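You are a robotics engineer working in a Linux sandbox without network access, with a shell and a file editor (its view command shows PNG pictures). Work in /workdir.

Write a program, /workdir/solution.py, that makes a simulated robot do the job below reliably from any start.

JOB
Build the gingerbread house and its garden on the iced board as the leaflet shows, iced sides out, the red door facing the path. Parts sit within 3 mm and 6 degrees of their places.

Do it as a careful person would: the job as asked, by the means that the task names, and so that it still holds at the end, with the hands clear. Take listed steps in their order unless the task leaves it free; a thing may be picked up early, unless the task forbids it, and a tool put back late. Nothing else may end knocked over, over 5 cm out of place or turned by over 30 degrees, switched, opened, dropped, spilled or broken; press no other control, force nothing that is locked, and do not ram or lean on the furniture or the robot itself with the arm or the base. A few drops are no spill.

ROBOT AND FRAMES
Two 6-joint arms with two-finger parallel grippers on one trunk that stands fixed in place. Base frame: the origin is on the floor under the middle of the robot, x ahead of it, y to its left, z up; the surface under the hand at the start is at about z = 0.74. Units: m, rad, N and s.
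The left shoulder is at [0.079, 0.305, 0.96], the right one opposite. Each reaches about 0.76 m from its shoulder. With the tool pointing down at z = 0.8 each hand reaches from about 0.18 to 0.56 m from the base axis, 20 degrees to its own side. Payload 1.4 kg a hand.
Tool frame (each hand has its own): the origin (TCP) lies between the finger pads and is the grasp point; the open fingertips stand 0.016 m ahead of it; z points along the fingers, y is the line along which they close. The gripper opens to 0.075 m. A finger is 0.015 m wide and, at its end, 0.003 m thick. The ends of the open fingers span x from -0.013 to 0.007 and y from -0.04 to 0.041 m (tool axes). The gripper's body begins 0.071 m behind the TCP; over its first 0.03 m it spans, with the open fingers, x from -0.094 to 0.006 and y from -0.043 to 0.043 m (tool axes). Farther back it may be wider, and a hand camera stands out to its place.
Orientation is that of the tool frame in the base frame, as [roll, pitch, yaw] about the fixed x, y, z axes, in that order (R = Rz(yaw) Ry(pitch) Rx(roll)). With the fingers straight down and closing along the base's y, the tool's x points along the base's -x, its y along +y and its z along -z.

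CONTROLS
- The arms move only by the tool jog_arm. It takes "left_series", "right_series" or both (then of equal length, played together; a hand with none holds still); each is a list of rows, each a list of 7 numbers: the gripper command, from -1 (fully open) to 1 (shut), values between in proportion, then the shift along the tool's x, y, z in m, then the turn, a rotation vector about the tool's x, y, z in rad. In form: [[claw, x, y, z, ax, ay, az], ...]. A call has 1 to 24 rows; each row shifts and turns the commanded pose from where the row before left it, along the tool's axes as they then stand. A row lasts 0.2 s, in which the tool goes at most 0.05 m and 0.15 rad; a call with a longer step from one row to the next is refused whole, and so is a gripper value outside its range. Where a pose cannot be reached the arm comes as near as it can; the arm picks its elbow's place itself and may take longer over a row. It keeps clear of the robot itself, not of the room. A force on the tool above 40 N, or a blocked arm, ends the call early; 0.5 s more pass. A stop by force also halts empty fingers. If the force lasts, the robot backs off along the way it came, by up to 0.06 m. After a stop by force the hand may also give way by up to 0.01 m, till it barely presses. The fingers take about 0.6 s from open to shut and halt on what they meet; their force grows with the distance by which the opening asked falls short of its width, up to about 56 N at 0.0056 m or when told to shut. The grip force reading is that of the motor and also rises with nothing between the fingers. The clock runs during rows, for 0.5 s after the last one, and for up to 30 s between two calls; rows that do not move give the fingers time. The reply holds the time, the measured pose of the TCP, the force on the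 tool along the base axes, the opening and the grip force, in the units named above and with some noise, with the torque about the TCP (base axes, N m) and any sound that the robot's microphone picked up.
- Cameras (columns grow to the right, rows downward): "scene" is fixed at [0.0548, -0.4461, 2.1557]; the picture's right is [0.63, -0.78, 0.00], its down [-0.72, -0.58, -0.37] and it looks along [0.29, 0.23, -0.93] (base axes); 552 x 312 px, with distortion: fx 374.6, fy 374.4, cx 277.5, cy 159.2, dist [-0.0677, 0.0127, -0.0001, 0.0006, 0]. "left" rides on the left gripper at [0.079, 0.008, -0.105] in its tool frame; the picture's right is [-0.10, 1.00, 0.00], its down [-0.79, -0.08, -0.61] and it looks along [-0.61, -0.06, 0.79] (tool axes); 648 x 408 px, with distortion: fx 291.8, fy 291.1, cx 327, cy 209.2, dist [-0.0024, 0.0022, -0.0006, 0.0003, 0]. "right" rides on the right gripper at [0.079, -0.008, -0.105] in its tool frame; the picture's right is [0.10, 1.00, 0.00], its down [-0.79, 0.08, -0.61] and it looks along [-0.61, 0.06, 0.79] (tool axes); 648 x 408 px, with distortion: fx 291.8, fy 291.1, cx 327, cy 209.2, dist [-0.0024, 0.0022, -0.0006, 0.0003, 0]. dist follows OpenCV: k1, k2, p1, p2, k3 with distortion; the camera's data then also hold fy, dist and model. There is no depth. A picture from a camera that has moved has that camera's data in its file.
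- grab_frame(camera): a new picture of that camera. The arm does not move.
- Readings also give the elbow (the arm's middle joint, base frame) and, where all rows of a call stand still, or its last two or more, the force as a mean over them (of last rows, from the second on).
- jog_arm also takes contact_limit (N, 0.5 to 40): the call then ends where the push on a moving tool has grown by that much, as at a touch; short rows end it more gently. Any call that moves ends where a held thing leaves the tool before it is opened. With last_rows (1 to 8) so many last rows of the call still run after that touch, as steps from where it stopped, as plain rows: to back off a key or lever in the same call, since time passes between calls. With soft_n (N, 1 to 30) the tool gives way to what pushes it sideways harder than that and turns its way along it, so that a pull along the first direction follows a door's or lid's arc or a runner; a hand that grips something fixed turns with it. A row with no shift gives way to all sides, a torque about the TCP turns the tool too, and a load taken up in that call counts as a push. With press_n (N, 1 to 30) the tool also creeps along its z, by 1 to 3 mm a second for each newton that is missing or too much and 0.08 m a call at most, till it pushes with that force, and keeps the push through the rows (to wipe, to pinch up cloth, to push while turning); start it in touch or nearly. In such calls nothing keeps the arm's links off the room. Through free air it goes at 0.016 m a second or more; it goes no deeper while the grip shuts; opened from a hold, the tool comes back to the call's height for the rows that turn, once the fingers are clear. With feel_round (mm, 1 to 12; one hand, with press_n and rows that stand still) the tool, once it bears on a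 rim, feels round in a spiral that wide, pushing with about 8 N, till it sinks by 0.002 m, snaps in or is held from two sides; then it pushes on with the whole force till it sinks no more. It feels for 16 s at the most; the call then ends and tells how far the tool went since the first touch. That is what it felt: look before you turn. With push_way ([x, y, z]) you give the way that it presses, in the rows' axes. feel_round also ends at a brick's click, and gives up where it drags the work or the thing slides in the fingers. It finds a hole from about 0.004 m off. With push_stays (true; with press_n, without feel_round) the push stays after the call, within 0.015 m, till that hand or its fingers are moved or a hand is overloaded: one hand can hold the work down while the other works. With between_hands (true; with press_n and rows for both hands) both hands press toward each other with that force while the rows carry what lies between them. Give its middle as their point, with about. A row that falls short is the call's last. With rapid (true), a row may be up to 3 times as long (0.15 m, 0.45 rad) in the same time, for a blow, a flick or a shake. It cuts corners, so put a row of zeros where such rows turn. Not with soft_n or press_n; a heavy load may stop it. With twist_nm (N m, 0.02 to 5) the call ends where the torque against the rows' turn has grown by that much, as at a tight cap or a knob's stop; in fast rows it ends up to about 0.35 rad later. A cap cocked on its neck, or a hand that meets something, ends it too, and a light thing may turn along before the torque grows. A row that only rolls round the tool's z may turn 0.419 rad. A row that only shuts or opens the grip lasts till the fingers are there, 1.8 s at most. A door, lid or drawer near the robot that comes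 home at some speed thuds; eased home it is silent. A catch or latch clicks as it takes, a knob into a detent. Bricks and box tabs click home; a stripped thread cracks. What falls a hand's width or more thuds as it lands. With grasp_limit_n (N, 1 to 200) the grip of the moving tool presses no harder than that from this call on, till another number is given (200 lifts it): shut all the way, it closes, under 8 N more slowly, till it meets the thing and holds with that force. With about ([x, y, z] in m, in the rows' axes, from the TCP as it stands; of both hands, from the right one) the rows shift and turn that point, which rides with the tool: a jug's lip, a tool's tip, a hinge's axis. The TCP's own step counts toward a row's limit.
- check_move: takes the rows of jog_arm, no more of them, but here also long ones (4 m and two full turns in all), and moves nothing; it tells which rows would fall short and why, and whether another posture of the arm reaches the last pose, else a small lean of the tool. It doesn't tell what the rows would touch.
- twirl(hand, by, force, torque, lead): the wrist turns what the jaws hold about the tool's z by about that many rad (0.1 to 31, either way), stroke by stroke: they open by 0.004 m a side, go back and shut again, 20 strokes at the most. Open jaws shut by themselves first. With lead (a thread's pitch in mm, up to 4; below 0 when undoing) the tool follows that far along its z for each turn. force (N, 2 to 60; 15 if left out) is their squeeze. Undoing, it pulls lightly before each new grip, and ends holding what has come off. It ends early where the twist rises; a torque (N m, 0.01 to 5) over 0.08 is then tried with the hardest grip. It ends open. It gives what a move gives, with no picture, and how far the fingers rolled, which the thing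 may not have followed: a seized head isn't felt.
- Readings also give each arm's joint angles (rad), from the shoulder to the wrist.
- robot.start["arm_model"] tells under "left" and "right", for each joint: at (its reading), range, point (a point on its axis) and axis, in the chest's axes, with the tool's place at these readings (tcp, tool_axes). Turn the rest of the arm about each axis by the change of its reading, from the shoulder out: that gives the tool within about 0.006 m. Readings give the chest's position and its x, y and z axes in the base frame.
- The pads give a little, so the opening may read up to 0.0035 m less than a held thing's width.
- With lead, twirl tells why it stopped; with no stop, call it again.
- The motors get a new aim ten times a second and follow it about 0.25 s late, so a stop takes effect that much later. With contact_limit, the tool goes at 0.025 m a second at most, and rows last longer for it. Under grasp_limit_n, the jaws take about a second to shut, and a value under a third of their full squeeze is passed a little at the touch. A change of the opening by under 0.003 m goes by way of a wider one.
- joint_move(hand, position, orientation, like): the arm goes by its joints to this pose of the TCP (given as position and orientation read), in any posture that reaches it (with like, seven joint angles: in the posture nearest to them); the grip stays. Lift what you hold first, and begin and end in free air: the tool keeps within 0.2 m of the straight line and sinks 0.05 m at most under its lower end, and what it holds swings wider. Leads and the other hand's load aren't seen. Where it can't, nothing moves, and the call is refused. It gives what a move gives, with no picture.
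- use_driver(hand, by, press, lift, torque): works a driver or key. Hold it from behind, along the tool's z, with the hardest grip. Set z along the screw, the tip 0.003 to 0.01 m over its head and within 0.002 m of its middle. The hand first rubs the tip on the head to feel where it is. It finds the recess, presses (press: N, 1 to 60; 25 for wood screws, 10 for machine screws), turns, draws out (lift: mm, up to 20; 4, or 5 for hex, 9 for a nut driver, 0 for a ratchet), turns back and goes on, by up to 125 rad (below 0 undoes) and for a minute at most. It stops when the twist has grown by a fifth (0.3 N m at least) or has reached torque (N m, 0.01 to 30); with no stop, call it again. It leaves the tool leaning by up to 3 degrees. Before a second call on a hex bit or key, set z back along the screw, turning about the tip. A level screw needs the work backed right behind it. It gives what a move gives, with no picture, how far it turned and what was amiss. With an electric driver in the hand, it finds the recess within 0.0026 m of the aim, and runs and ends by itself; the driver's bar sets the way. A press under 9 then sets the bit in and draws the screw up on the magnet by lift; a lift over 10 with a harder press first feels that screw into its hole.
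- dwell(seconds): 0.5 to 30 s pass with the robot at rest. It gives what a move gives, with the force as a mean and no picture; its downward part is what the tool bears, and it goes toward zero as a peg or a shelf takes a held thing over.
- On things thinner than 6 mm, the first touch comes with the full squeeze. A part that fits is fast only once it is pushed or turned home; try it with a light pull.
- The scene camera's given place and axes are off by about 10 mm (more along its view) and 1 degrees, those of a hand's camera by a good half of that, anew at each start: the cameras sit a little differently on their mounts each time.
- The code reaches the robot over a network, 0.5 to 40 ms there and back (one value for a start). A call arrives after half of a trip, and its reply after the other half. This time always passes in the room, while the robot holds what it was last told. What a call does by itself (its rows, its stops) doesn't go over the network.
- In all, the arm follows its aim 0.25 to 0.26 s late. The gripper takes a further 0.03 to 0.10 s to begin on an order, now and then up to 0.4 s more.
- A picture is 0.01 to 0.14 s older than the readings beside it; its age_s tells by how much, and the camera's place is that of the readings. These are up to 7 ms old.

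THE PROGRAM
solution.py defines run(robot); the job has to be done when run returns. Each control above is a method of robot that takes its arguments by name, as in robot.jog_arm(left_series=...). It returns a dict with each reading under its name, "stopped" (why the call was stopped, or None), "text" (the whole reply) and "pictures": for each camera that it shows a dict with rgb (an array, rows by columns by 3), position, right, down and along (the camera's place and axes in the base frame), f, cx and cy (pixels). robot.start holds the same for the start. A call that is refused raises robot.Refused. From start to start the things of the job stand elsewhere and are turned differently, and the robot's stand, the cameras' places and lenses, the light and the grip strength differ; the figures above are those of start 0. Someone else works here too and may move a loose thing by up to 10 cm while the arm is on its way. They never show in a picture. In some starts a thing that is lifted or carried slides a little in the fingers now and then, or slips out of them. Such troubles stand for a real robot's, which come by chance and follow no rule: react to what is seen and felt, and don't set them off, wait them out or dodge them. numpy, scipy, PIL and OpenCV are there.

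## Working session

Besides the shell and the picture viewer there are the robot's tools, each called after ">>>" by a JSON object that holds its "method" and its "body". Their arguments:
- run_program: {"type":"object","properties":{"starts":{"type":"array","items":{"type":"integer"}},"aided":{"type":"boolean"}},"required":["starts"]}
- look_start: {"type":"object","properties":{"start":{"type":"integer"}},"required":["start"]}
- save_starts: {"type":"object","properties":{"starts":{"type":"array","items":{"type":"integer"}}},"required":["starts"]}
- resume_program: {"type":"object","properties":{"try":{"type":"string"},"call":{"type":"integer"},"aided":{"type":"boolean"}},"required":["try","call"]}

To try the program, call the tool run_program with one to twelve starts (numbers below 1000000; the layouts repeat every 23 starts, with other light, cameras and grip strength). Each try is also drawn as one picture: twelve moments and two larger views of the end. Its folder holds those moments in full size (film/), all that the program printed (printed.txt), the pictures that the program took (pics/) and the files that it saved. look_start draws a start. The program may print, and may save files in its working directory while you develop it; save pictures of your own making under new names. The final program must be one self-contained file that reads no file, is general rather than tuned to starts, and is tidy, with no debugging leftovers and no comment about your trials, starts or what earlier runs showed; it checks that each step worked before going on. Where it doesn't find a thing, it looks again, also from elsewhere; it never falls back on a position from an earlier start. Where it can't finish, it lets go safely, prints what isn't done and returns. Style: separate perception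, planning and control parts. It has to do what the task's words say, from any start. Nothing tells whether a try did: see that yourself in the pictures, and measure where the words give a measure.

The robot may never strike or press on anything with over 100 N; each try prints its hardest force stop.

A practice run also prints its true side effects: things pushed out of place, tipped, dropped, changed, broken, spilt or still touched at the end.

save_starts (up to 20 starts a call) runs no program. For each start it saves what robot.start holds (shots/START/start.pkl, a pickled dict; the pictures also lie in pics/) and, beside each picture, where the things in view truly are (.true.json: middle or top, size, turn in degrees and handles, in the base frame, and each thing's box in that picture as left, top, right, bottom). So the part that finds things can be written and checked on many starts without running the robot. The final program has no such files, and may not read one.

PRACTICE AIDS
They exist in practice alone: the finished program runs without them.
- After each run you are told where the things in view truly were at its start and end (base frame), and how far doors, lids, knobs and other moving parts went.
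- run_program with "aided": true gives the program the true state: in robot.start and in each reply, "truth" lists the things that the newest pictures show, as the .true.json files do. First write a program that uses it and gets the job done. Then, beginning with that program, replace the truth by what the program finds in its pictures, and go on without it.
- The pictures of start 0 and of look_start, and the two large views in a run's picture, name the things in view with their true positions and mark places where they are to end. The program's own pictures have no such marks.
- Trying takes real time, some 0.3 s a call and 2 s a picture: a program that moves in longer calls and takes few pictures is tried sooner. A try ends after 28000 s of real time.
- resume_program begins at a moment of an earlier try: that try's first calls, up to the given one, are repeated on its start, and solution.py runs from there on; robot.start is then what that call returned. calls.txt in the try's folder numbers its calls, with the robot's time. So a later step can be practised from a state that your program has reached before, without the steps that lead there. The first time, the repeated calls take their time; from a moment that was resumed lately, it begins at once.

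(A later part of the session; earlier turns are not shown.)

```bash
cd /workdir; ls; wc -l src/*.py dev/hooks.py dev/x1.py; cat dev/build.py; cat dev/hooks.py; cat dev/x1.py
```

```text
dev
pics
runs
shots
solution.py
src
src_040
start0
tmp
   158 src/10_geometry.py
   203 src/20_shape.py
   308 src/30_kit.py
   597 src/40_vision.py
   198 src/50_arm.py
   206 src/55_world.py
   256 src/60_plan.py
   145 src/62_paths.py
   127 src/70_motion.py
   471 src/80_task.py
   125 dev/hooks.py
     7 dev/x1.py
  2801 total
"""build.py EXPERIMENT [TRY CALL] : writes solution.py with hooks; build.py final"""
import sys,glob,pickle,zlib,base64
s=''.join(open(f).read() for f in sorted(glob.glob('/workdir/src/*.py')))
if sys.argv[1]!='final':
    s+=open('/workdir/dev/hooks.py').read()+open('/workdir/dev/'+sys.argv[1]+'.py').read()
    if len(sys.argv)>2:
        L=pickle.loads(zlib.decompress(open('/workdir/runs/%s/log.pkl'%sys.argv[2],'rb').read()));c=int(sys.argv[3])
        st=L.get('start')
        if st is None:
            st=pickle.load(open('/workdir/shots/%s/start.pkl'%sys.argv[2].split('start')[1],'rb'))
            for p in st['pictures'].values(): p['rgb']=p['rgb'].shape
        s+='\nCALL0=%d\nSTATE=%r\n'%(c,base64.b64encode(zlib.compress(pickle.dumps((st,L['states'][c])))).decode())
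compile(s,'solution.py','exec');open('/workdir/solution.py','w').write(s);print(len(s.split('\n')),'lines')

# ---- development hooks (not part of the final program) ----
import pickle,time,zlib,base64,traceback
np.set_printoptions(precision=2,suppress=True,linewidth=190)
class Spy:
    def __init__(s,robot):
        s.robot=robot;s.start=robot.start;s.Refused=robot.Refused;s.n=0;s.log=[];s.truth=robot.start.get('truth');s.pics=0;s.t=0
    def __getattr__(s,name):
        f=getattr(s.robot,name)
        def call(**kw):
            s.n+=1;r=f(**kw)
            if r.get('truth'): s.truth=r['truth']
            s.t=r.get('time',s.t)
            k={a:b for a,b in r.items() if a!='pictures'}
            k['pictures']={c:{a:b for a,b in p.items() if a!='rgb'} for c,p in (r.get('pictures') or {}).items()}
            for c,p in (r.get('pictures') or {}).items(): p['call']=s.n+CALL0;p['cam']=c;s.pics+=1
            s.log.append((name,kw,k))
            if r.get('stopped'): print('  !! call',s.n+CALL0,'STOPPED',r['stopped'])
            for line in r.get('text','').split('\n'):
                if any(w in line.lower() for w in ('sound','heard','thud','click','crack','short','reach','clear')) and name!='check_move': print('  !! call',s.n+CALL0,line[:300])
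            return r
        return call
CALL0=0;SPY=None;B=None;FITS=[];STATES={}
def all_bodies(W): return [W.overhead,W.board,W.leaflet]+W.racks+W.pieces+[b for a in W.arms for b in [a.tool,a.camera]+a.fingers]
def get_state(B):
    W=B.world;L=all_bodies(W);T=L+[a.flaws for a in W.arms];ix=lambda b:None if b is None else T.index(b)
    plain=lambda o:{k:copy.deepcopy(v) for k,v in vars(o).items() if isinstance(v,(np.ndarray,float,int,bool,np.floating))}
    return dict(bodies=[(b.local.copy(),ix(b.parent)) for b in L],unknown=[ix(b) for b in W.unknown],slots=[(ix(t),r) for t,r in W.belief.slots.items()],cov=W.belief.covariance.copy(),
      arms=[(plain(a),a.flaws.values.copy(),ix(a.held),plain(B.drives[a])) for a in W.arms],places=[ix(p.piece) for p in W.places])
def set_state(B,S):
    W=B.world;L=all_bodies(W);T=L+[a.flaws for a in W.arms];at_=lambda i:None if i is None else T[i]
    for b,(l,p) in zip(L,S['bodies']): b.local=l.copy();b.parent=at_(p)
    W.unknown=[T[i] for i in S['unknown']];W.belief.slots={T[i]:r for i,r in S['slots']};W.belief.covariance=S['cov'].copy()
    for a,(p,f,h,d) in zip(W.arms,S['arms']): vars(a).update(copy.deepcopy(p));a.flaws.values=f.copy();a.held=at_(h);vars(B.drives[a]).update(copy.deepcopy(d))
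    for p,i in zip(W.places,S['places']): p.piece=at_(i)
def mark(tag='',quiet=False):
    STATES[SPY.n+CALL0]=get_state(B)
    if not quiet: print('== call %d t=%.0f real=%.0f %s'%(SPY.n+CALL0,SPY.t,time.time()-T0,tag),flush=True)
_V=View.__init__
def _vi(s,picture,camera,bodies): _V(s,picture,camera,bodies);s.call=(picture.get('call',0),camera.name.split()[0])
View.__init__=_vi
_F=Fit.__init__;STAGE={ROUGH:'R',NORMAL:'N',FINE:'F'}
def _fi(s,belief,views,wanted,stages=NORMAL):
    L=all_bodies(B.world) if B else None
    if B: FITS.append(dict(state=get_state(B),views=[v.call for v in views],wanted=[L.index(b) for b in wanted],stages=stages))
    _F(s,belief,views,wanted,stages)
    if not B: return
    ag=['%s %d/%.2f'%(b.name,*s.agreement([b])) for b in wanted if s.agreement([b])[0]>10]
    mv=['%s %.1f/%.0f'%(b.name,norm(p[:3])*1e3,norm(p[3:])*1e3) for b,p in zip(s.free,s.step.reshape(-1,6)) if norm(p[:3])>7e-4 or norm(p[3:])>0.012]
    LAST[0]=('   fit%d %s %s: %s | %s'%(len(FITS)-1,STAGE.get(stages,'?'),' '.join('%d%s'%(c,n[0]) for c,n in FITS[-1]['views']),', '.join(ag),', '.join(mv)))
    if VERBOSE: print(LAST[0])
Fit.__init__=_fi
LAST=[''];_M=Eyes.match
def _ma(s,*a,**k):
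    r=_M(s,*a,**k)
    if not r: print('   REJECTED' if VERBOSE else 'REJ'+LAST[0])
    return r
Eyes.match=_ma
_G=Drive.glide
def _gl(s,*goals,**k):
    goal=goals[-1];e0=goal[:3,3]-s.arm.tool.pose[:3,3];q0=s.arm.joints;want=s.arm.solve(goal)-s.arm.solve(s.arm.tool.pose)
    r=_G(s,*goals,**k);e=s.arm.tool.pose[:3,3]-goal[:3,3]
    if VERBOSE>1: print('   glide%d %s by %s left %s rot %.0f | dq %s miss %s'%(SPY.n+CALL0,s.arm.name[0],np.round(e0*1e3,1),np.round(e*1e3,1),norm(offset(goal,s.arm.tool.pose)[3:])*1e3,np.round(want*1e3).astype(int),np.round((s.arm.joints-q0-want)*1e3).astype(int)))
    return r
Drive.glide=_gl
def _note(s,word,m):
    arm=next((a for a in s.world.arms if a.held),None)
    c=m.mean(axis=0)*1e3;d=(m[-1]-m[0])*500
    print(' %s%s(%.1f %.1f %.1f%s)'%(word[0] if word!='placed' else word,SPY.n+CALL0 if word!='hover' else '',*c,'' if norm(d)<.5 else ' ~%.1f'%norm(d)),end='\n' if word=='placed' else '' if word!='peck' else 'F%.0f'%norm(SPY.log[-1][2][arm.name+'_force']))
Builder.note=_note
_P=Drive.pinch
def _pi(s,w):
    r=_P(s,w)
    if not r or w>0.011 or not 3.5<s.arm.squeeze<11: print('   %d pinch %s %.1f -> %.1f mm %.1f N'%(SPY.n+CALL0,s.arm.name,w*1e3,s.arm.opening*1e3,s.arm.squeeze))
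    return r
Drive.pinch=_pi
def _wrap(name):
    f=getattr(Builder,name)
    def g(s,*a):
        if name in('take','hand_over','insert'): print(' > %s %.1f %s'%(name,s.route.cost,' '.join(desc(*h) for h in s.route.holds[(name!='take'):3 if name=='take' else 2])))
        else: print(' > %s %s'%(name,a[0].name if a else ''))
        try: return f(s,*a)
        finally: mark('',True)
    setattr(Builder,name,g)
for _n in ('take','hand_over','insert','search','locate','inspect'): _wrap(_n)
_T=Eyes.track
def _tr(s,views,piece,*a):
    l0=piece.local;n=len(FITS);r=_T(s,views,piece,*a);d=offset(inverse(l0),inverse(piece.local))*1e3
    if not r: print('   TRACK FAILED',LAST[0])
    elif norm(d[:3])>3 or norm(d[3:])>60: print('   SLID fit%d'%n,np.round(d).astype(int))
    return r
Eyes.track=_tr
_CH=Builder.check
def _ch(s,views):
    had=[p for p in s.world.places if p.piece];_CH(s,views)
    for p in had:
        if not p.piece: print('   UNPLACED',p.name,LAST[0])
Builder.check=_ch
VERBOSE=1;STATE=None
def desc(a,g):
    P=g.poses;v=lambda x:''.join('%+d'%round(10*c) for c in x);return '%s(w%.0f %.0f,%.0f z%s y%s c%.1f)'%(a.name[0],g.widths*1e3,P[0,3]*1e3,P[2,3]*1e3,v(P[:3,2]),v(P[:3,1]),g.costs)
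def run(robot):
    global SPY,B,T0
    T0=time.time();SPY=Spy(robot)
    import sys,io
    out=sys.stdout;buf=sys.stdout=io.StringIO()
    try: _run(robot)
    finally:
        sys.stdout=out;t=buf.getvalue();open('notes.txt','w').write(t)
        keep=[l[:150] for l in t.split('\n') if any(w in l for w in ('Trying','SLID','UNPLACED','MISSING','!!','Error','end;','FAILED'))]
        print('\n'.join(keep[:6]+keep[6:][-5:]))
def _run(robot):
    global B
    if STATE:
        SPY.start,state=pickle.loads(zlib.decompress(base64.b64decode(STATE)));SPY.t=robot.start.get('time',0)
        for p in SPY.start['pictures'].values(): p['rgb']=np.zeros(p['rgb'],np.uint8)
    START=dict(SPY.start,pictures={c:dict(p,rgb=p['rgb'].shape) for c,p in SPY.start['pictures'].items()})
    B=Builder(SPY)
    if STATE: set_state(B,state)
    try: main(B)
    except Exception: print(traceback.format_exc())
    mark('end; pictures %d'%SPY.pics)
    print('MISSING',[p.name for p in B.world.places if p.piece is None])
    for f in FITS: f['state']['cov']=f['state']['cov'][np.triu_indices(len(f['state']['cov']))]
    open('log.pkl','wb').write(zlib.compress(pickle.dumps(dict(log=SPY.log,fits=FITS,states=STATES,call0=CALL0,start=START))))
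_RL=Builder.release
def _rl(s,arm,place,*a): _RL(s,arm,place,*a);mark(place.name)
Builder.release=_rl
def main(B):
    if STATE: B.survey=lambda:None
    B.build()
VERBOSE=0
```

```bash
cd /workdir; cat src/80_task.py
```

```text
# ============================================================================
# The task
# ============================================================================

PADS = np.array([(0, 0, 0.012), (0.007, 0, -0.02), (-0.03, 0, -0.02)])
NUDGED = np.array([0.002, 0.002, 0, 0, 0, 0.01])
SHIFTED = 0.008  # a thing that is found this far off calls for a new plan
SETBACK = 2.5    # and so does a step that turns out this much costlier
PROBES = [0.0004 * np.sqrt(max(k - 2, 0)) * np.array([np.cos(2.4 * k), np.sin(2.4 * k), 0]) for k in range(18)]


class Seating:
    """How a held piece stands to the pose in which it is to be let go; in the axes of the support."""

    def __init__(self, arm, place, pose):
        self.arm, self.piece, self.place, self.pose = arm, arm.held, place, pose
        self.planned = pose @ inverse(arm.held.local)
        self.cameras = [arm]

    def tool(self, height, aside=0.0):
        """The tool pose for this height along the way in; a round piece keeps the roll it has."""
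        roll = offset(self.pose, self.planned @ self.piece.local)[3] if self.piece.name == "stick" else 0.0
        return (self.place.support.pose @ shifts(self.place.way * height + aside)
                @ self.pose @ turn(x=roll) @ inverse(self.piece.local))

    def misses(self):
        joints = JOINTS[self.piece.name]
        return apply(inverse(self.place.support.pose) @ self.piece.pose, joints) - apply(self.pose, joints)

    def height(self):
        return (self.misses() @ self.place.way).mean()

    def sideways(self):
        return self.misses().mean(axis=0) - self.place.way * self.height()


class Builder:
    def __init__(self, robot):
        self.start = robot.start
        self.world = World(robot.start)
        self.eyes = Eyes(robot, self.world)
        self.planner = Planner(self.world)
        self.drives = {arm: Drive(robot, self.world, arm) for arm in self.world.arms}
        self.poor_posts = []
        self.adjustments = collections.Counter()

    # Getting about

    def go(self, arm, posture):
        """Take the arm to a posture; the other one makes way if it must."""
        world, other = self.world, self.world.other(arm)
        in_the_way = arm.boxes(posture).gap(other.boxes(), 0.07) < 0.07 and not other.held
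        path = None if in_the_way else find_path(world, arm, posture)
        if path is None:
            aside = find_path(world, other, REST)
            if aside is not None:
                self.drives[other].travel(aside)
            path = find_path(world, arm, posture)
        if path is None:
            raise Stuck("no free way for the %s arm" % arm.name)
        self.drives[arm].travel(path)

    def tour(self, spot, distance, arms=None):
        """Yield one view of a spot after another, each from somewhere else."""
        world = self.world
        for arm in arms or sorted(world.arms, key=lambda arm: -arm.side * spot[1]):
            for posture in overviews(world, arm, spot, distance) if arm.held is None else ():
                with contextlib.suppress(Stuck):
                    self.go(arm, posture)
                    if arm.opening < 0.06:
                        self.drives[arm].jaws(FULL_OPENING)
                    yield self.eyes.view(arm)

    # Finding things

    def survey(self):
        """Find the board, the racks and the leaflet, and learn how the arms err."""
        world, eyes = self.world, self.eyes
        overhead = View(self.start["pictures"]["scene"], world.overhead, [])
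        for body in [world.board] + world.racks + [world.leaflet]:
            eyes.find(overhead, body)
        for arm in world.arms:
            eyes.calibrate(arm, arm.sight)
        for arm in world.arms[::-1]:
            self.locate(world.board, [arm])
            for rack in world.racks:
                if rack in world.unknown or rack.pose[1, 3] * arm.side > 0:
                    self.locate(rack)
            self.go(arm, REST)
        if world.leaflet in world.unknown:
            eyes.find(eyes.view(), world.leaflet)

    def locate(self, body, arms=None):
        """Measure the board or a rack with a hand's camera; if it is not there, search for it."""
        world, eyes, members = self.world, self.eyes, self.world.on(body)
        if body not in world.unknown:
            for view in itertools.islice(self.tour(body.middle, 0.3, arms), 2):
                if eyes.match([view], members, members, ROUGH, 0.6, 80) or eyes.find(view, body):
                    return
        for arm in world.arms:
            self.go(arm, REST)
        spots = [(0.5, y, TABLE_Z) for y in (0, 0.33, -0.33)]
        if eyes.find(eyes.view(), body):
            spots.insert(0, body.middle)
        for spot in spots:
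            for view in itertools.islice(self.tour(np.array(spot), 0.33), 2):
                if eyes.find(view, body):
                    return
        raise Stuck("the %s is nowhere to be seen" % body.name)

    def search(self, piece):
        """Find a piece that has fallen or been moved."""
        world, eyes = self.world, self.eyes
        below = np.r_[piece.middle[:2], TABLE_Z]
        for spot in [below] + [np.array((0.45, y, TABLE_Z)) for y in (0, 0.33, -0.33)]:
            for view in itertools.islice(self.tour(spot, 0.28), 3):
                standing_ = [body for body in world.things() if body is not world.leaflet]
                eyes.match([view], standing_, standing_, NORMAL)
                if eyes.find_stray([view], piece):
                    return
        raise Stuck("the %s is nowhere to be seen" % piece.name)

    def sees(self, arm, piece, stages, share=0.5):
        """Measure a piece that is to be taken, along with what it stands on."""
        world, support = self.world, piece.parent
        members = world.on(support) if support else [piece]
        if support in world.racks:
            world.belief.loosen(support, NUDGED)
        return self.eyes.match([self.eyes.view(arm)], members, members, stages, share)

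    def watch(self, arm, others, tools):
        """Post the free hand where it sees the arm's piece at the last of these tool poses."""
        world, piece, watcher = self.world, arm.held, self.world.other(arm)
        keep_out = Boxes.join([arm.boxes()] + [arm.boxes(arm.solve(tool)) for tool in tools])
        with arm.supposed(arm.solve(tools[-1])):
            postures = viewpoint(world, watcher, piece, others, JOINTS[piece.name], keep_out,
                                 0.1 * sharpness(world, arm, piece, others), self.poor_posts)
        for posture in postures[:8]:
            path = find_path(world, watcher, posture)
            if path is not None:
                self.drives[watcher].travel(path)
                if watcher.opening < 0.06:
                    self.drives[watcher].jaws(FULL_OPENING)
                return [arm, watcher]
        return [arm]

    def track(self, piece, cameras, others, stages):
        return self.eyes.track([self.eyes.view(arm) for arm in cameras], piece, others, stages)

    def confirm(self, piece, cameras, others):
        """Make sure how a piece sits in the fingers after it was carried."""
        if not self.track(piece, cameras, others, NORMAL):
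            self.poor_posts.append(cameras[-1].camera.pose[:3, 3])
            raise Stuck("the %s cannot be made out in the fingers" % piece.name)

    # Taking and passing

    def close_in(self, arm, piece, grasp, look):
        """From the stand-off, bring the open fingers round a piece and grip it."""
        drive = self.drives[arm]
        if not look(NORMAL):
            raise Stuck("the %s hand does not see the %s" % (arm.name, piece.name))
        drive.settle(piece.pose @ grasp.poses @ shift(z=-STAND_OFF), PADS, 0.002, 2)
        drive.glide(piece.pose @ grasp.poses @ shift(z=-0.003))
        if look(FINE) and drive.settle(piece.pose @ grasp.poses, PADS, 0.0012, 5) < 0.004:
            if drive.pinch(grasp.widths):
                return self.hold(arm, piece, grasp)
            drive.jaws(grasp.openings)
            self.world.jostle(piece, IN_HAND, arm.tool.pose)
        drive.glide(arm.tool.pose @ shift(z=-STAND_OFF), pace=0.008)
        raise Stuck("the %s hand missed the %s" % (arm.name, piece.name))

    def hold(self, arm, piece, grasp):
        """The fingers have centred the piece between them."""
        aside = offset(grasp.poses, inverse(piece.pose) @ arm.tool.pose) * (1, 0, 1, 0, 1, 0)
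        piece.parent, piece.local = arm.tool, inverse(grasp.poses @ nudge(aside))
        arm.held, arm.width = piece, float(grasp.widths)
        self.world.jostle(piece, IN_HAND, arm.tool.pose)

    def let_go(self, arm):
        drive, arm.held = self.drives[arm], None
        drive.jaws(opening_to_leave(self.world, arm))
        drive.glide(arm.tool.pose @ shift(z=-STAND_OFF), pace=0.008, free=False)

    def grip(self, arm, piece, grasp):
        """Grip a piece where it stands; returns False if it is found to have moved."""
        world, drive, support = self.world, self.drives[arm], piece.parent
        planned = piece.pose @ grasp.poses
        self.go(arm, look_out(world, arm, planned @ shift(z=-STAND_OFF), support or piece))
        drive.prepare(grasp.openings)
        if not self.sees(arm, piece, NORMAL, 0.58) and support in world.racks:
            self.locate(support)
            drive.prepare(grasp.openings)
        if misfit(planned, piece.pose @ grasp.poses, PADS) > SHIFTED:
            return False
        self.go(arm, arm.solve(piece.pose @ grasp.poses @ shift(z=-STAND_OFF)))
        self.close_in(arm, piece, grasp, lambda stages: self.sees(arm, piece, stages))
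        return True

    def take(self, arm, piece, grasp):
        drive, way_out = self.drives[arm], self.planner.way_out(piece)
        if self.grip(arm, piece, grasp):
            lifted = shifts(way_out) @ arm.tool.pose
            drive.glide(lifted, pace=0.006, free=False)
            drive.settle(lifted, PADS, 0.006, 2)

    def hand_over(self, giver, grasp):
        piece, taker = giver.held, self.world.other(giver)
        fingers = taker.fingers + giver.fingers
        postures = self.planner.meeting(giver, grasp)
        if not postures:
            raise Stuck("the hands cannot meet")
        self.go(giver, postures[0])
        planned = present_grasp(giver)
        self.confirm(piece, self.watch(giver, giver.fingers, [giver.tool.pose])[-1:], fingers)

        def still_fits():
            return (self.planner.passing_cost(giver, present_grasp(giver), grasp)
                    < self.planner.passing_cost(giver, planned, grasp) + SETBACK)

        def look(stages):
            return (self.track(piece, [taker, giver], fingers, stages) or stages is FINE) and still_fits()

        if not still_fits():
            return
        self.drives[taker].prepare(grasp.openings)
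        self.go(taker, taker.solve(piece.pose @ grasp.poses @ shift(z=-STAND_OFF - 0.01)))
        self.close_in(taker, piece, grasp, look)
        self.let_go(giver)

    # Putting in place

    def post_watch(self, seating, *heights):
        tools = [seating.tool(0) @ shift(z=-STAND_OFF)] + [seating.tool(height) for height in heights]
        seating.cameras = self.watch(seating.arm, self.world.on(seating.place.support), tools)

    def measure(self, seating):
        self.track(seating.piece, seating.cameras, self.world.on(seating.place.support), FINE)
        self.note("seen", seating.misses())

    def insert(self, arm, place):
        """Put the held piece in its place, unless it turns out to sit too badly in the fingers."""
        world, drive = self.world, self.drives[arm]
        costs, poses = self.planner.leaves(arm, place, present_grasp(arm), GRACE)
        seating = Seating(arm, place, poses[0])

        def still_fits():
            return self.planner.leaves(arm, place, present_grasp(arm), GRACE)[0][0] <= costs[0] + SETBACK

        hovers = np.array([seating.tool(place.depth + gap) for gap in (0.04, 0.03, 0.02, 0.012)])
        if misfit(arm.tool.pose, hovers[-1], PADS) > 0.03:
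            hovers = arm.solve(hovers)
            self.go(arm, hovers[np.argmax(np.minimum(margin(hovers), 0.05)
                                          + np.minimum(arm.boxes(hovers).gap(world.obstacles()), 0.005))])
        self.post_watch(seating, 0, place.mouth)
        self.confirm(arm.held, seating.cameras, world.on(place.support))
        if not still_fits():
            return
        drive.glide(seating.tool(seating.height()), seating.tool(place.mouth + HOVER + 0.002), pace=0.006)
        self.measure(seating)
        if self.lower(seating, still_fits):
            self.centre(seating)
            return self.release(seating)
        self.back_out(seating, place.depth + 2 * HOVER - seating.height())
        if still_fits():
            self.poor_posts.append(seating.cameras[-1].camera.pose[:3, 3])
            raise Stuck("the %s does not go in" % place.name)

    def lower(self, seating, still_fits):
        """Try the piece lightly, again and again, until it sinks in; tell whether it did."""
        place, drive = seating.place, self.drives[seating.arm]
        aside, blocks = np.zeros(3), 0
        while blocks < len(PROBES) and still_fits():
            level, probe = seating.height(), np.cross(place.way, PROBES[blocks])
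            aim = max(min(level, place.mouth + 0.004) - 0.011, 0.0 if place.drop else -0.003)
            drive.glide(seating.tool(level, aside + probe), seating.tool(aim, aside + probe), pace=0.004, free=False)
            self.note("peck", seating.misses())
            if seating.height() < 0.003 or seating.height() > aim + 0.0045 and blocks % 2:
                self.measure(seating)
            if seating.height() < 0.0016 + 0.0001 * blocks + 0.2 * place.drop:
                return True
            if seating.height() > aim + 0.0045:
                blocks += 1
                aside = np.clip(aside - 0.5 * (seating.sideways() - probe), -0.002, 0.002)
                self.back_out(seating, HOVER)
            else:
                aside = 0 * aside
        return False

    def back_out(self, seating, by):
        way = seating.place.support.pose[:3, :3] @ seating.place.way
        self.drives[seating.arm].glide(shifts(0.004 * way) @ seating.arm.tool.pose,
                                       seating.tool(seating.height() + by), pace=0.007)

    def centre(self, seating):
        """Shift a piece that has room to all sides to the middle of its place."""
        for _ in range(4 if seating.place.loose else 0):
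            if norm(seating.sideways()) < 0.001:
                break
            self.drives[seating.arm].glide(seating.tool(0), pace=0.003, free=False)
            self.measure(seating)

    def release(self, seating):
        world, piece, place = self.world, seating.piece, seating.place
        sunk = -place.way * (place.drop + seating.height()) * bool(place.drop)
        piece.attach(place.support)
        piece.local = shifts(sunk) @ piece.local
        world.jostle(piece, 2 * SEATED)
        place.piece = piece
        self.let_go(seating.arm)
        if place.support is world.board:
            shares = self.eyes.review([self.eyes.view(arm) for arm in seating.cameras])
            self.note("placed", place.miss(piece)[None])
            if piece not in shares or min(shares.values()) < 0.4 or any(map(self.is_crooked, world.places)):
                self.inspect()

    def adjust(self, place):
        """Set a piece true that is down in its place, without lifting it."""
        world, piece = self.world, place.piece
        self.adjustments[place] += 1
        arm, grasps = min(((arm, self.planner.takes(arm, piece, np.zeros(3), GRACE)) for arm in world.arms),
                          key=lambda choice: choice[1].costs.min())
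        if grasps.costs.min() < 12 and self.grip(arm, piece, grasps[grasps.costs.argmin()]):
            poses, held = place.poses(), inverse(place.support.pose) @ piece.pose
            seating = Seating(arm, place, poses[np.abs(poses - held).sum(axis=(1, 2)).argmin()])
            try:
                self.post_watch(seating, 0)
                self.measure(seating)
                self.drives[arm].glide(seating.tool(0), pace=0.003, free=False)
                self.measure(seating)
                self.centre(seating)
            finally:
                self.release(seating)

    def note(self, word, misses):
        pass

    # Checking

    def is_crooked(self, place):
        return (place.piece is not None and self.adjustments[place] < 3
                and not place.holds(place.piece, 0.0024 if place.loose else 0.003))

    def inspect(self):
        """Look the work over from both sides, and free each place whose piece is not in it."""
        world, best = self.world, {}
        for arm in world.arms:
            for view in itertools.islice(self.tour(world.board.middle + (0, 0, 0.04), 0.24, [arm]), 1):
                for piece, share in self.eyes.review([view]).items():
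                    best[piece] = max(best.get(piece, 0), share)
            self.go(arm, REST)
        for piece, share in best.items():
            if share < 0.35:
                world.lose(piece)
            else:
                world.claim(piece)

    # The order of things

    def plan(self, place):
        """The cheapest route for a piece to this place, from where things are now."""
        world, planner = self.world, self.planner
        for arm in world.arms:
            if arm.held:
                return planner.route(arm.held, place, [(arm, present_grasp(arm))])
        placed = [other.piece for other in world.places]
        free = [piece for piece in world.pieces if piece.name == place.kind and piece not in placed]
        free = [piece for piece in free if piece.parent not in world.racks] or free
        return min((planner.route(piece, place, [(arm, planner.takes(arm, piece, planner.way_out(piece)))
                                                 for arm in world.arms])
                    for piece in free), key=lambda route: route.cost)

    def advance(self, place):
        """Do the next thing that brings a piece nearer to this place."""
        route = self.route = self.plan(place)
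        if not np.isfinite(route.cost):
            raise Stuck("no way to bring the %s to its place" % place.name)
        arm, grasp = route.holds[0]
        try:
            if arm.held is None:
                self.take(arm, route.piece, grasp)
            elif len(route.holds) > 1:
                grasp = route.holds[1][1]
                self.hand_over(arm, grasp)
            else:
                self.insert(arm, place)
        except Stuck:
            self.planner.shun(route.piece, grasp)
            raise

    def recover(self):
        """After a mishap, settle which hand holds what."""
        world = self.world
        for arm in world.arms:
            self.drives[arm].regain()
            piece, other = arm.held, world.other(arm)
            if piece and arm.squeeze < HOLDING:
                arm.held = None
                if other.held is piece:
                    piece.attach(other.tool)
                else:
                    world.lose(piece)
        for arm in world.arms:
            if arm.held and arm.held.parent is not arm.tool:
                self.let_go(arm)

    def held(self):
        return next((arm.held for arm in self.world.arms if arm.held), None)

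    def next_place(self):
        """The first place, in the leaflet's order, that there is work to do for."""
        held = self.held()
        return next((place for place in self.world.places if (
            place.piece is None and place.kind == held.name if held else
            place.piece is None or self.is_crooked(place))), None)

    def step(self, place):
        """Do the next thing for a place; with none left, look whether all is well."""
        world = self.world
        missing = [body for body in [world.board] + world.racks + world.pieces if body in world.unknown]
        if missing:
            (self.search if missing[0] in world.pieces else self.locate)(missing[0])
        elif place is None:
            self.inspect()
            return self.next_place() is None
        elif place.piece is None:
            self.advance(place)
        else:
            self.adjust(place)
        return False

    def build(self):
        mishaps = collections.Counter()
        with contextlib.suppress(Stuck):
            self.survey()
        for _ in range(150):
            place = self.next_place()
            try:
                if self.step(place):
                    return
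            except Stuck as mishap:
                print("Trying again: %s." % mishap)
                mishaps[place] += 1
                with contextlib.suppress(Stuck):
                    self.recover()
                if mishaps[place] > 7:
                    return

    def tidy_up(self):
        """Put back what is still in a hand, and take both hands clear."""
        for _ in range(8):
            with contextlib.suppress(Stuck):
                self.recover()
                if self.held():
                    self.advance(self.world.homes[self.held()])
        for arm in self.world.arms:
            with contextlib.suppress(Stuck):
                self.go(arm, REST)

    def undone(self):
        return [place.name for place in self.world.places if place.piece is None or not place.holds(place.piece)]


def run(robot):
    builder = Builder(robot)
    builder.build()
    builder.tidy_up()
    undone = builder.undone()
    print("Not done: %s." % ", ".join(undone) if undone else "The house and its garden are built.")
```

```bash
cd /workdir; cat src/55_world.py src/60_plan.py
```

```text
# ============================================================================
# The world: what is believed to be where, and how pictures correct it
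# ============================================================================

FACING = turn(z=-90 * DEG)
FURNITURE = Boxes(np.array([shift(0.6, 0, TABLE_Z - 0.2), shift(0.0, 0, 0.775), shift(0, 0, 1.3)]),
                  np.array([(0.7, 1.2, 0.2), (0.15, 0.42, 0.11), (0.06, 0.06, 0.5)]))
ON_TABLE = np.array([0.05, 0.05, 0.0007, 0.002, 0.002, 0.12])
SEATED = np.array([0.0007, 0.0004, 0.0006, 0.012, 0.006, 0.008])
IN_HAND = np.array([0.002, 0.0008, 0.002, 0.025, 0.04, 0.025])    # in the tool's axes
CREEP = np.array([0.0006, 0.00015, 0.0006, 0.005, 0.02, 0.005])
SLIDE = np.array([0.009, 0.0005, 0.009, 0.02, 0.25, 0.02])
ROLL = np.array([0, 0, 0, 0.4, 0, 0])
STRAY = np.array([0.005, 0.005, 0.005, 0.1, 0.1, 0.1])
TURNINGS = nudges(np.c_[np.zeros((700, 3)), Rotation.random(700, random_state=1).as_rotvec()])
UNSEEN = Boxes(shift(0.55, 0, 0.78)[None], np.array([(0.3, 0.75, 0.1)]))  # where things not yet found may be


class World:
    def __init__(self, start):
        self.belief = Belief()
        self.arms = [Arm(name, start, self.belief) for name in SIDES]
        self.overhead = Body("scene camera", local=read_camera(start["pictures"]["scene"]))
        self.belief.doubt(self.overhead, (0.008, 0.008, 0.015, 0.015, 0.015, 0.015))
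        self.board = Body("board", board_shape(), local=shift(0.5, 0, BOARD_Z) @ FACING)
        self.leaflet = Body("leaflet", leaflet_shape(),
                            local=shift(0.7, 0, TABLE_Z) @ FACING @ turn(x=-27 * DEG))
        self.racks = [Body(name, rack_shape(name), local=shift(0.5, 0, RACK_Z) @ FACING) for name in RACKS]
        self.pieces = [Body(kind, SHAPES[kind], rack, seat)
                       for rack in self.racks for kind, seat in RACKS[rack.name]]
        self.homes = {piece: Place(piece.parent, piece.name, piece.name, piece.local) for piece in self.pieces}
        self.places = leaflet_steps(self.board)
        self.unknown = [self.board, self.leaflet] + self.racks
        for piece in self.pieces:
            self.belief.doubt(piece, SEATED)

    def other(self, arm):
        return self.arms[arm is self.arms[0]]

    def on(self, support):
        """A thing and the pieces that it carries."""
        return [support] + [piece for piece in self.pieces if piece.parent is support]

    def things(self):
        return [body for body in [self.board, self.leaflet] + self.racks + self.pieces
                if not any(body.rides_on(missing) for missing in self.unknown)]

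    def bodies(self):
        return self.things() + [body for arm in self.arms for body in arm.bodies()]

    def obstacles(self, without=()):
        """All that stands on the table."""
        held = [arm.held for arm in self.arms]
        boxes = [body.shape.boxes.at(body.pose) for body in self.things()
                 if body not in held and body not in without]
        return Boxes.join([FURNITURE] + boxes + [UNSEEN] * any(
            body in self.unknown for body in [self.board] + self.racks))

    def around(self, arm):
        return Boxes.join([self.obstacles(), self.other(arm).boxes()])

    def jostle(self, piece, sigma, pivot=None):
        """A piece has been handled: it is known only this well, and the round one may have rolled."""
        self.belief.doubt(piece, sigma, pivot)
        if piece.name == "stick":
            self.belief.loosen(piece, ROLL)

    def claim(self, piece):
        """Note the place, if any, that a piece has been found in."""
        for place in self.places + [self.homes[piece]]:
            if place.piece in (None, piece) and place.bears(piece):
                piece.attach(place.support)
                place.piece = piece
            elif place.piece is piece:
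                place.piece = None

    def lose(self, piece):
        piece.attach(None)
        if piece not in self.unknown:
            self.unknown.append(piece)
        for place in self.places:
            if place.piece is piece:
                place.piece = None


class Eyes:
    """Takes pictures and fits the world to them."""

    def __init__(self, robot, world):
        self.robot, self.world, self.belief = robot, world, world.belief

    def view(self, arm=None):
        name = arm.name if arm else "scene"
        picture = self.robot.grab_frame(camera=name)["pictures"][name]
        if arm:
            arm.take_picture(picture)
        return View(picture, arm.camera if arm else self.world.overhead, self.world.bodies())

    def fit(self, views, wanted, stages):
        return Fit(self.belief, [view.but(bodies=self.world.bodies()) for view in views], wanted, stages)

    def match(self, views, wanted, judged, stages, share=0.5, edges=25):
        """Fit the wanted bodies; adopt the result if the judged ones agree with the views."""
        fit = self.fit(views, wanted, stages)
        count, found = fit.agreement(judged)
        if count >= edges and found >= share:
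            fit.accept()
            return True
        return False

    def surprises(self, views, piece):
        return [Surprise(view.but(bodies=self.world.bodies()), piece) for view in views]

    def choose(self, views, piece, others, guesses, sigma, pivot, beat, share):
        """Adopt the best of the fits that start from these poses of a piece, if it is good."""
        home, covariance, merits = piece.local, self.belief.covariance.copy(), []

        def suppose(pose):
            piece.put(pose)
            self.world.jostle(piece, sigma, pivot)

        for pose in guesses:
            suppose(pose)
            merits.append(self.fit(views, [piece] + others, NORMAL).merit([piece]))
        if max(merits) > beat:
            suppose(guesses[np.argmax(merits)])
            if self.match(views, [piece] + others, [piece], NORMAL, share):
                return True
        piece.local, self.belief.covariance = home, covariance
        return False

    def track(self, views, piece, others, stages):
        """Measure a held piece, which may have slid, along with other bodies; tell whether it was made out."""
        tool = piece.parent
        self.belief.loosen(piece, CREEP, tool.pose)
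        plain = self.fit(views, [piece] + others, stages)
        count, found = plain.agreement([piece])
        if found < (0.78 if stages is NORMAL else 0.6):
            slides = nudges(SLIDE * np.random.default_rng(0).standard_normal((2000, 6)))
            guesses = hunt(self.surprises(views, piece), piece.shape,
                           tool.pose @ slides @ piece.local, tool.pose, SLIDE / 4)
            if self.choose(views, piece, others, guesses, IN_HAND, tool.pose,
                           max(plain.merit([piece]), 0) + 0.12 * count + 8, 0.65):
                return True
        if found > 0.3 or others and plain.agreement(others)[1] > 0.6:
            plain.accept()
        return count >= 25 and found >= 0.5

    def review(self, views):
        """Measure all that is built; returns how well each piece in sight agrees with the views."""
        built = self.world.on(self.world.board)
        for piece in built[1:]:
            self.belief.loosen(piece, SEATED)
        fit = self.fit(views, built, NORMAL)
        count, found = fit.agreement(built[:1])
        if count < 80 or found < 0.5:
            return {}
        fit.accept()
        agreements = {piece: fit.agreement([piece]) for piece in built[1:]}
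        return {piece: found for piece, (count, found) in agreements.items() if count >= 50}

    def calibrate(self, arm, view):
        """Where the hand's camera sits, from the fingers that it sees."""
        return self.match([view], arm.fingers, arm.fingers, NORMAL)

    def find(self, view, body, share=0.45):
        """Search the table for the board, the leaflet or a rack."""
        world, home = self.world, body.local
        if body not in world.unknown:
            world.unknown.append(body)
        members = world.on(body)
        body.local = frame(home[:3, 3], rot((0, 0, -np.pi / 2 - heading(home))) @ home[:3, :3])
        ground = Ground(view.but(bodies=world.bodies()), 0.005)
        radius = 0.36 if body is world.leaflet else 0.22
        world.unknown.remove(body)
        for likeness, pose in ground.candidates(body, members, radius, np.arange(-60, 61, 7.5) * DEG):
            body.local = pose
            self.belief.doubt(body, (0.05, 0.05, 0.02, 0.05, 0.1, 0.1) if body is world.leaflet else ON_TABLE)
            if likeness > 0.4 and self.match([view], members, members, ROUGH, share, 80):
                return True
        body.local = home
        world.unknown.append(body)
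        return False

    def find_stray(self, views, piece):
        """Search the views for a piece that lies or leans somewhere."""
        world, shape, rng = self.world, piece.shape, np.random.default_rng(0)
        surprises = self.surprises(views, piece)
        flat = np.concatenate([turns(2, np.arange(0, 360, 10) * DEG) @ turn(x=k * 90 * DEG) for k in (-1, 1)])
        eye, home = views[0].camera.pose[:3, 3], world.homes[piece]
        likely = [piece.pose, home.support.pose @ home.pose]
        world.unknown.remove(piece)
        for spot in surprises[0].blobs(shape):
            upward = (eye - spot) / (eye - spot)[2]
            lying_ = spot + 0.004 * upward + rng.normal(0, (0.012, 0.012, 0.003), (50, 1, 3))
            leaning = spot + rng.uniform(0, 0.05, (8, 700, 1)) * upward + rng.normal(0, 0.01, (8, 700, 3))
            guesses = [pose for middles, turnings in ((lying_, flat), (leaning, TURNINGS)) for pose in hunt(
                surprises, shape, (shifts(middles) @ turnings @ shifts(-shape.middle)).reshape(-1, 4, 4),
                shifts(spot), STRAY * 1.5)]
            if self.choose(views, piece, [], guesses + likely, STRAY, None, 15, 0.5):
                world.claim(piece)
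                return True
        world.unknown.append(piece)
        return False


# ============================================================================
# Planning: grasps, handovers, paths and points of view
# ============================================================================

STAND_OFF = 0.045     # a grasp is approached from this far back along the fingers
SPARE = 0.014         # by this much the fingers open wider than what they take
LEEWAY = 0.007        # and by this much when they let go
LIFT = 0.025          # a piece is drawn this far out of its rack
MEETING_POINTS = [(0.36, 0, 0.93), (0.3, 0, 0.96), (0.4, 0, 1.0), (0.35, 0.1, 0.97), (0.35, -0.1, 0.97)]
GRACE = 0.002         # a plan keeps this much room in reserve for the grasp to turn out differently
HOVER = 0.006         # the gap over its place at which a piece is lined up


class Grasps:
    """Tool poses in a piece's frame, with the widths gripped and a cost for each."""

    def __init__(self, poses, widths, costs):
        self.poses, self.widths, self.costs = map(np.asarray, (poses, widths, costs))
        self.openings = np.minimum(self.widths + SPARE, FULL_OPENING)

    def __getitem__(self, index):
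        return Grasps(self.poses[index], self.widths[index], self.costs[index])

    def __len__(self):
        return len(self.costs)

    def plus(self, costs):
        return Grasps(self.poses, self.widths, self.costs + costs)

    def likeness(self, pose):
        apart = (self.poses - pose)[:, :3, 1:] / (1, 0.4, 0.02)
        return np.exp(-np.sum(apart ** 2, axis=(1, 2)))

    def best(self, count):
        """The cheapest ones, thinned out so that they differ."""
        rank, chosen = self.costs.copy(), []
        while len(chosen) < count and np.isfinite(rank).any():
            chosen.append(rank.argmin())
            rank += self.likeness(self.poses[chosen[-1]])
            rank[chosen[-1]] = np.inf
        return self[np.array(chosen, int)]


def present_grasp(arm):
    return Grasps([inverse(arm.held.local)], [arm.width], [0.0])


def both_ways(tip, closing, along, width, cost):
    """The two tool poses that put the fingertips at a point, given in millimetres."""
    return [(frame((tip - 14.5 * along) * MM, np.c_[np.cross(y, along), y, along]), width * MM, cost)
            for y in (closing, -closing)]


def pinches(shape):
    """Grasps on a biscuit's two faces, from every side."""
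    mask = np.zeros((500, 500), np.uint8)
    cv2.fillPoly(mask, [np.rint(loop + 250).astype(np.int32) for loop in shape.loops], 1)
    z, x = np.argwhere(mask).mean(axis=0) - 250
    middle, grasps = np.array([x, 0, z]), []

    def inside(points):
        return mask[tuple(np.rint(points[..., [2, 0]].T + 250).astype(int))]

    for angle, aside in itertools.product(np.arange(0, 360, 15) * DEG, range(-63, 64, 7)):
        along = np.array([np.sin(angle), 0, -np.cos(angle)])
        side = np.cross((0, 1, 0), along)
        line = middle + aside * side + np.outer(np.arange(-90, 90), along)
        hits = inside(line)
        for depth in (9.5, 15, 22, 30) if hits.any() else ():
            tip = line[hits.argmax()] + depth * along
            pad = tip + np.array([a * side - b * along for a in range(-6, 7, 2) for b in range(1, 20, 2)])
            cover, after_slide = inside(pad).mean(), inside(pad + (0, 0, 15)).mean()
            if cover > 0.35 and inside(tip - 2 * along):
                cost = (5 * (1 - cover) ** 2 + 4 * (1 - after_slide) ** 4
                        + (norm(tip - 8 * along - middle) / 60) ** 2)
                grasps += both_ways(tip, np.array([0.0, 1, 0]), along, THICK, cost)
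    return grasps


def clasps(centre, closing, width, cost, depths=(3, 10)):
    """Grasps across a piece at one spot, from all round the line of closing."""
    closing = np.array(closing, float) / norm(closing)
    first = np.cross(closing, (0, 1, 0) if abs(closing[1]) < 0.99 else (1, 0, 0))
    grasps = []
    for angle, depth in itertools.product(np.arange(0, 360, 15) * DEG, depths):
        along = rot(angle * closing) @ first / norm(first)
        grasps += both_ways(centre + depth * along, closing, along, width, cost + 2.5 / depth)
    return grasps


def grasp_set(kind):
    shape, level, upright = SHAPES[kind], (1, 0, 0), (0, 0, 1)
    grasps = pinches(shape) if shape.loops else []
    if "gable" in kind:
        grasps += clasps((0, 0, 90.5), level, 67, 1.5) + clasps((0, 0, -5.5), level, 50, 2.5)
    elif kind == "wall":
        for x in (-20, 0, 20):
            grasps += clasps((x, 0, 29), upright, 58, 2)
    elif kind == "fence":
        grasps += clasps((0, 0, 14), level, 60, 1.2)
    elif "tree" in kind:
        grasps += clasps((0, 0, -5.5), level, 16, 2)
        grasps += clasps(*(((0, 0, 29.5), level, 40) if "tall" in kind else ((0, 0, 21.8), level, 31.6)), 2.5)
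    elif kind == "cane":
        for z, angle in itertools.product((12, 26, 40), np.arange(0, 180, 22.5) * DEG):
            grasps += clasps((0, 0, z), (np.sin(angle), np.cos(angle), 0), 7.7, 0.5, (9,))
        grasps += clasps((6, 0, 58), (0, 1, 0), 7.7, 0, (12,))
    elif kind == "stick":
        for x, angle in itertools.product((-36, -18, 0, 18, 36), np.arange(0, 180, 15) * DEG):
            grasps += clasps((x, 0, 0), (0, np.cos(angle), np.sin(angle)), 10.8, (x / 36) ** 2, (3, 5.5))
    grasps = Grasps(*zip(*grasps))
    return grasps[hand_boxes(grasps.poses, grasps.openings).gap(shape.boxes) > 0.0015]


def penalty(value, least, ample):
    """A cost that is small for an ample value, and grows without bound towards the least."""
    return np.where(value > least, ((ample - least) / np.maximum(value - least, 1e-9)) ** 1.5 / 4, np.inf)


def posture_cost(arm, tools, grace=0.0):
    return penalty(margin(arm.solve(tools)) + 10 * grace, 0.0, 0.2)


def station_cost(arm, piece, grasps, spare, rise, obstacles, grace=0.0):
    """The cost of taking or leaving a piece at a pose, by each grasp."""
    tools = piece @ grasps.poses
    stops = np.stack([tools, tools @ shift(z=-STAND_OFF), shifts(rise) @ tools, tools])
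    costs = posture_cost(arm, stops, grace).max(axis=0)
    able = np.flatnonzero(costs < 20)
    costs[costs >= 20] = np.inf
    if len(able):
        openings = np.minimum(np.add.outer((spare, spare, 0, 0), grasps.widths[able]), FULL_OPENING)
        gaps = arm.boxes(arm.solve(stops[:, able]), openings, load=False).gap(obstacles, 0.015)
        costs[able] += penalty(gaps.min(axis=0) + grace, 0.0, 0.006)
    return costs


def meeting_cost(first, second, grace=0.0):
    """For each pair of grasps, the cost of two hands holding one piece by them."""
    def room(tools, openings):
        return Boxes.join([hand_boxes(tools, openings), WAKE.boxes.at(tools)])

    costs = np.empty((len(first), len(second)))
    for i, (pose, opening) in enumerate(zip(first.poses, first.openings)):
        gaps = room(inverse(pose) @ second.poses, second.openings).gap(room(np.eye(4), opening), 0.025)
        costs[i] = penalty(gaps + grace, 0.003, 0.016)
    return costs


class Route:
    """How a piece gets to its place: the hands in turn, each with its grasp."""

    def __init__(self, piece, cost, holds):
        self.piece, self.cost, self.holds = piece, cost, holds


class Planner:
    HANDOVER = 4.0

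    def __init__(self, world):
        self.world = world
        self.grasps = {kind: grasp_set(kind) for kind in SHAPES}

    def shun(self, piece, grasp):
        """Make grasps like one that failed less likely to be chosen."""
        grasps = self.grasps[piece.name]
        self.grasps[piece.name] = grasps.plus(2 * grasps.likeness(grasp.poses))

    def way_out(self, piece):
        """The shift that frees a piece from where it is."""
        for place in self.world.places:
            if piece.name == place.kind and norm(place.miss(piece)) < 0.015:
                return self.world.board.pose[:3, :3] @ place.way * max(place.depth + HOVER, LIFT)
        return np.array([0, 0, LIFT])

    def takes(self, arm, piece, rise, grace=0.0):
        """The piece's grasps, with the cost of taking it from where it is."""
        grasps, obstacles = self.grasps[piece.name], self.world.obstacles([piece])
        return grasps.plus(station_cost(arm, piece.pose, grasps, SPARE, rise, obstacles, grace))

    def leaves(self, arm, place, grasps, grace=0.0):
        """For each grasp, the cost of putting a piece in its place, and the pose it then has."""
        support, obstacles = place.support.pose, self.world.obstacles()
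        rise = support[:3, :3] @ place.way * (place.depth + HOVER)
        poses = place.poses()
        costs = np.array([station_cost(arm, support @ pose, grasps, LEEWAY, rise, obstacles, grace)
                          for pose in poses])
        return costs.min(axis=0), poses[costs.argmin(axis=0)]

    def meeting_poses(self, piece, middle):
        """Poses of the piece in the free air before the board."""
        return shifts(middle) @ TURNINGS @ shifts(-piece.shape.middle)

    def handover_costs(self, piece, giver, given, taken):
        """For each pair of grasps, the cost of passing the piece from one to the other."""
        poses = self.meeting_poses(piece, (0.36, 0, 0.93))[:, None]
        giving = posture_cost(giver, poses @ given.poses).astype(np.float32)
        taking = posture_cost(self.world.other(giver), poses @ taken.poses).astype(np.float32)
        postures = np.array([(column[:, None] + taking).min(axis=0) for column in giving.T])
        return self.HANDOVER + postures + meeting_cost(given, taken)

    def passing_cost(self, giver, given, grasp):
        """The cost of the other hand's coming to this grasp, with the giver standing as it does."""
        tools = giver.tool.pose @ inverse(given.poses[0]) @ grasp.poses @ np.array([np.eye(4), shift(z=-STAND_OFF)])
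        return (meeting_cost(given, grasp[None], GRACE)[0, 0]
                + posture_cost(self.world.other(giver), tools, GRACE).max())

    def route(self, piece, place, starts):
        """The cheapest route from any of the first holds, given as arms with their grasps."""
        grasps = self.grasps[piece.name]
        routes = [Route(piece, np.inf, [])]
        for arm, first in starts:
            first = first[np.isfinite(first.costs)]
            if len(first):
                costs = first.costs + self.leaves(arm, place, first, GRACE if arm.held else 0.0)[0]
                routes.append(Route(piece, costs.min(), [(arm, first[costs.argmin()])]))
        if min(route.cost for route in routes) > self.HANDOVER + 3:
            lasts = {arm: grasps.plus(self.leaves(arm, place, grasps)[0]).best(60) for arm in self.world.arms}
            for count in (1, 2):
                if min(route.cost for route in routes) > count * (self.HANDOVER + 2) + 1:
                    routes += [self.relay(piece, arm, [first.best(60)] + [grasps.best(120)] * (count - 1)
                                          + [lasts[self.world.other(arm) if count == 1 else arm]])
                               for arm, first in starts]
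        return min(routes, key=lambda route: route.cost)

    def relay(self, piece, arm, stages):
        """The cheapest chain of grasps, one from each stage, with the hands taking turns."""
        if not all(map(len, stages)):
            return Route(piece, np.inf, [])
        costs, chains = stages[0].costs, [[(arm, grasp)] for grasp in stages[0]]
        for given, taken in zip(stages, stages[1:]):
            totals = costs[:, None] + self.handover_costs(piece, arm, given, taken) + taken.costs
            arm, costs = self.world.other(arm), totals.min(axis=0)
            chains = [chains[i] + [(arm, grasp)] for i, grasp in zip(totals.argmin(axis=0), taken)]
        return Route(piece, costs.min(), chains[costs.argmin()])

    def meeting(self, giver, grasp):
        """The giver's postures for passing its piece on to this grasp, best first."""
        piece, taker = giver.held, self.world.other(giver)
        poses = np.concatenate([self.meeting_poses(piece, middle) for middle in MEETING_POINTS])
        giving, taking = poses @ inverse(piece.local), poses @ grasp.poses
        back = shift(z=-STAND_OFF)
        stops = [(giver, giving), (giver, giving @ back), (taker, taking), (taker, taking @ back)]
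        costs = sum(posture_cost(arm, tools) for arm, tools in stops)
        costs += 0.1 * sum(np.abs(arm.solve(tools) - REST).sum(axis=1) for arm, tools in stops[::2])
        obstacles, choices = self.world.obstacles(), []
        for index in np.argsort(costs)[:40]:
            if np.isfinite(costs[index]):
                gives, takes = giver.solve(giving[index]), taker.solve(taking[index])
                room = min(arm.boxes(arm.solve(tools[index])).gap(obstacles) for arm, tools in stops)
                apart = min(giver.link_boxes(gives).gap(taker.boxes(takes)),
                            taker.link_boxes(takes).gap(giver.boxes(gives)))
                choices.append((costs[index] + penalty(min(room, apart), 0.015, 0.03), index))
        return [giver.solve(giving[index]) for cost, index in sorted(choices) if np.isfinite(cost)]
```

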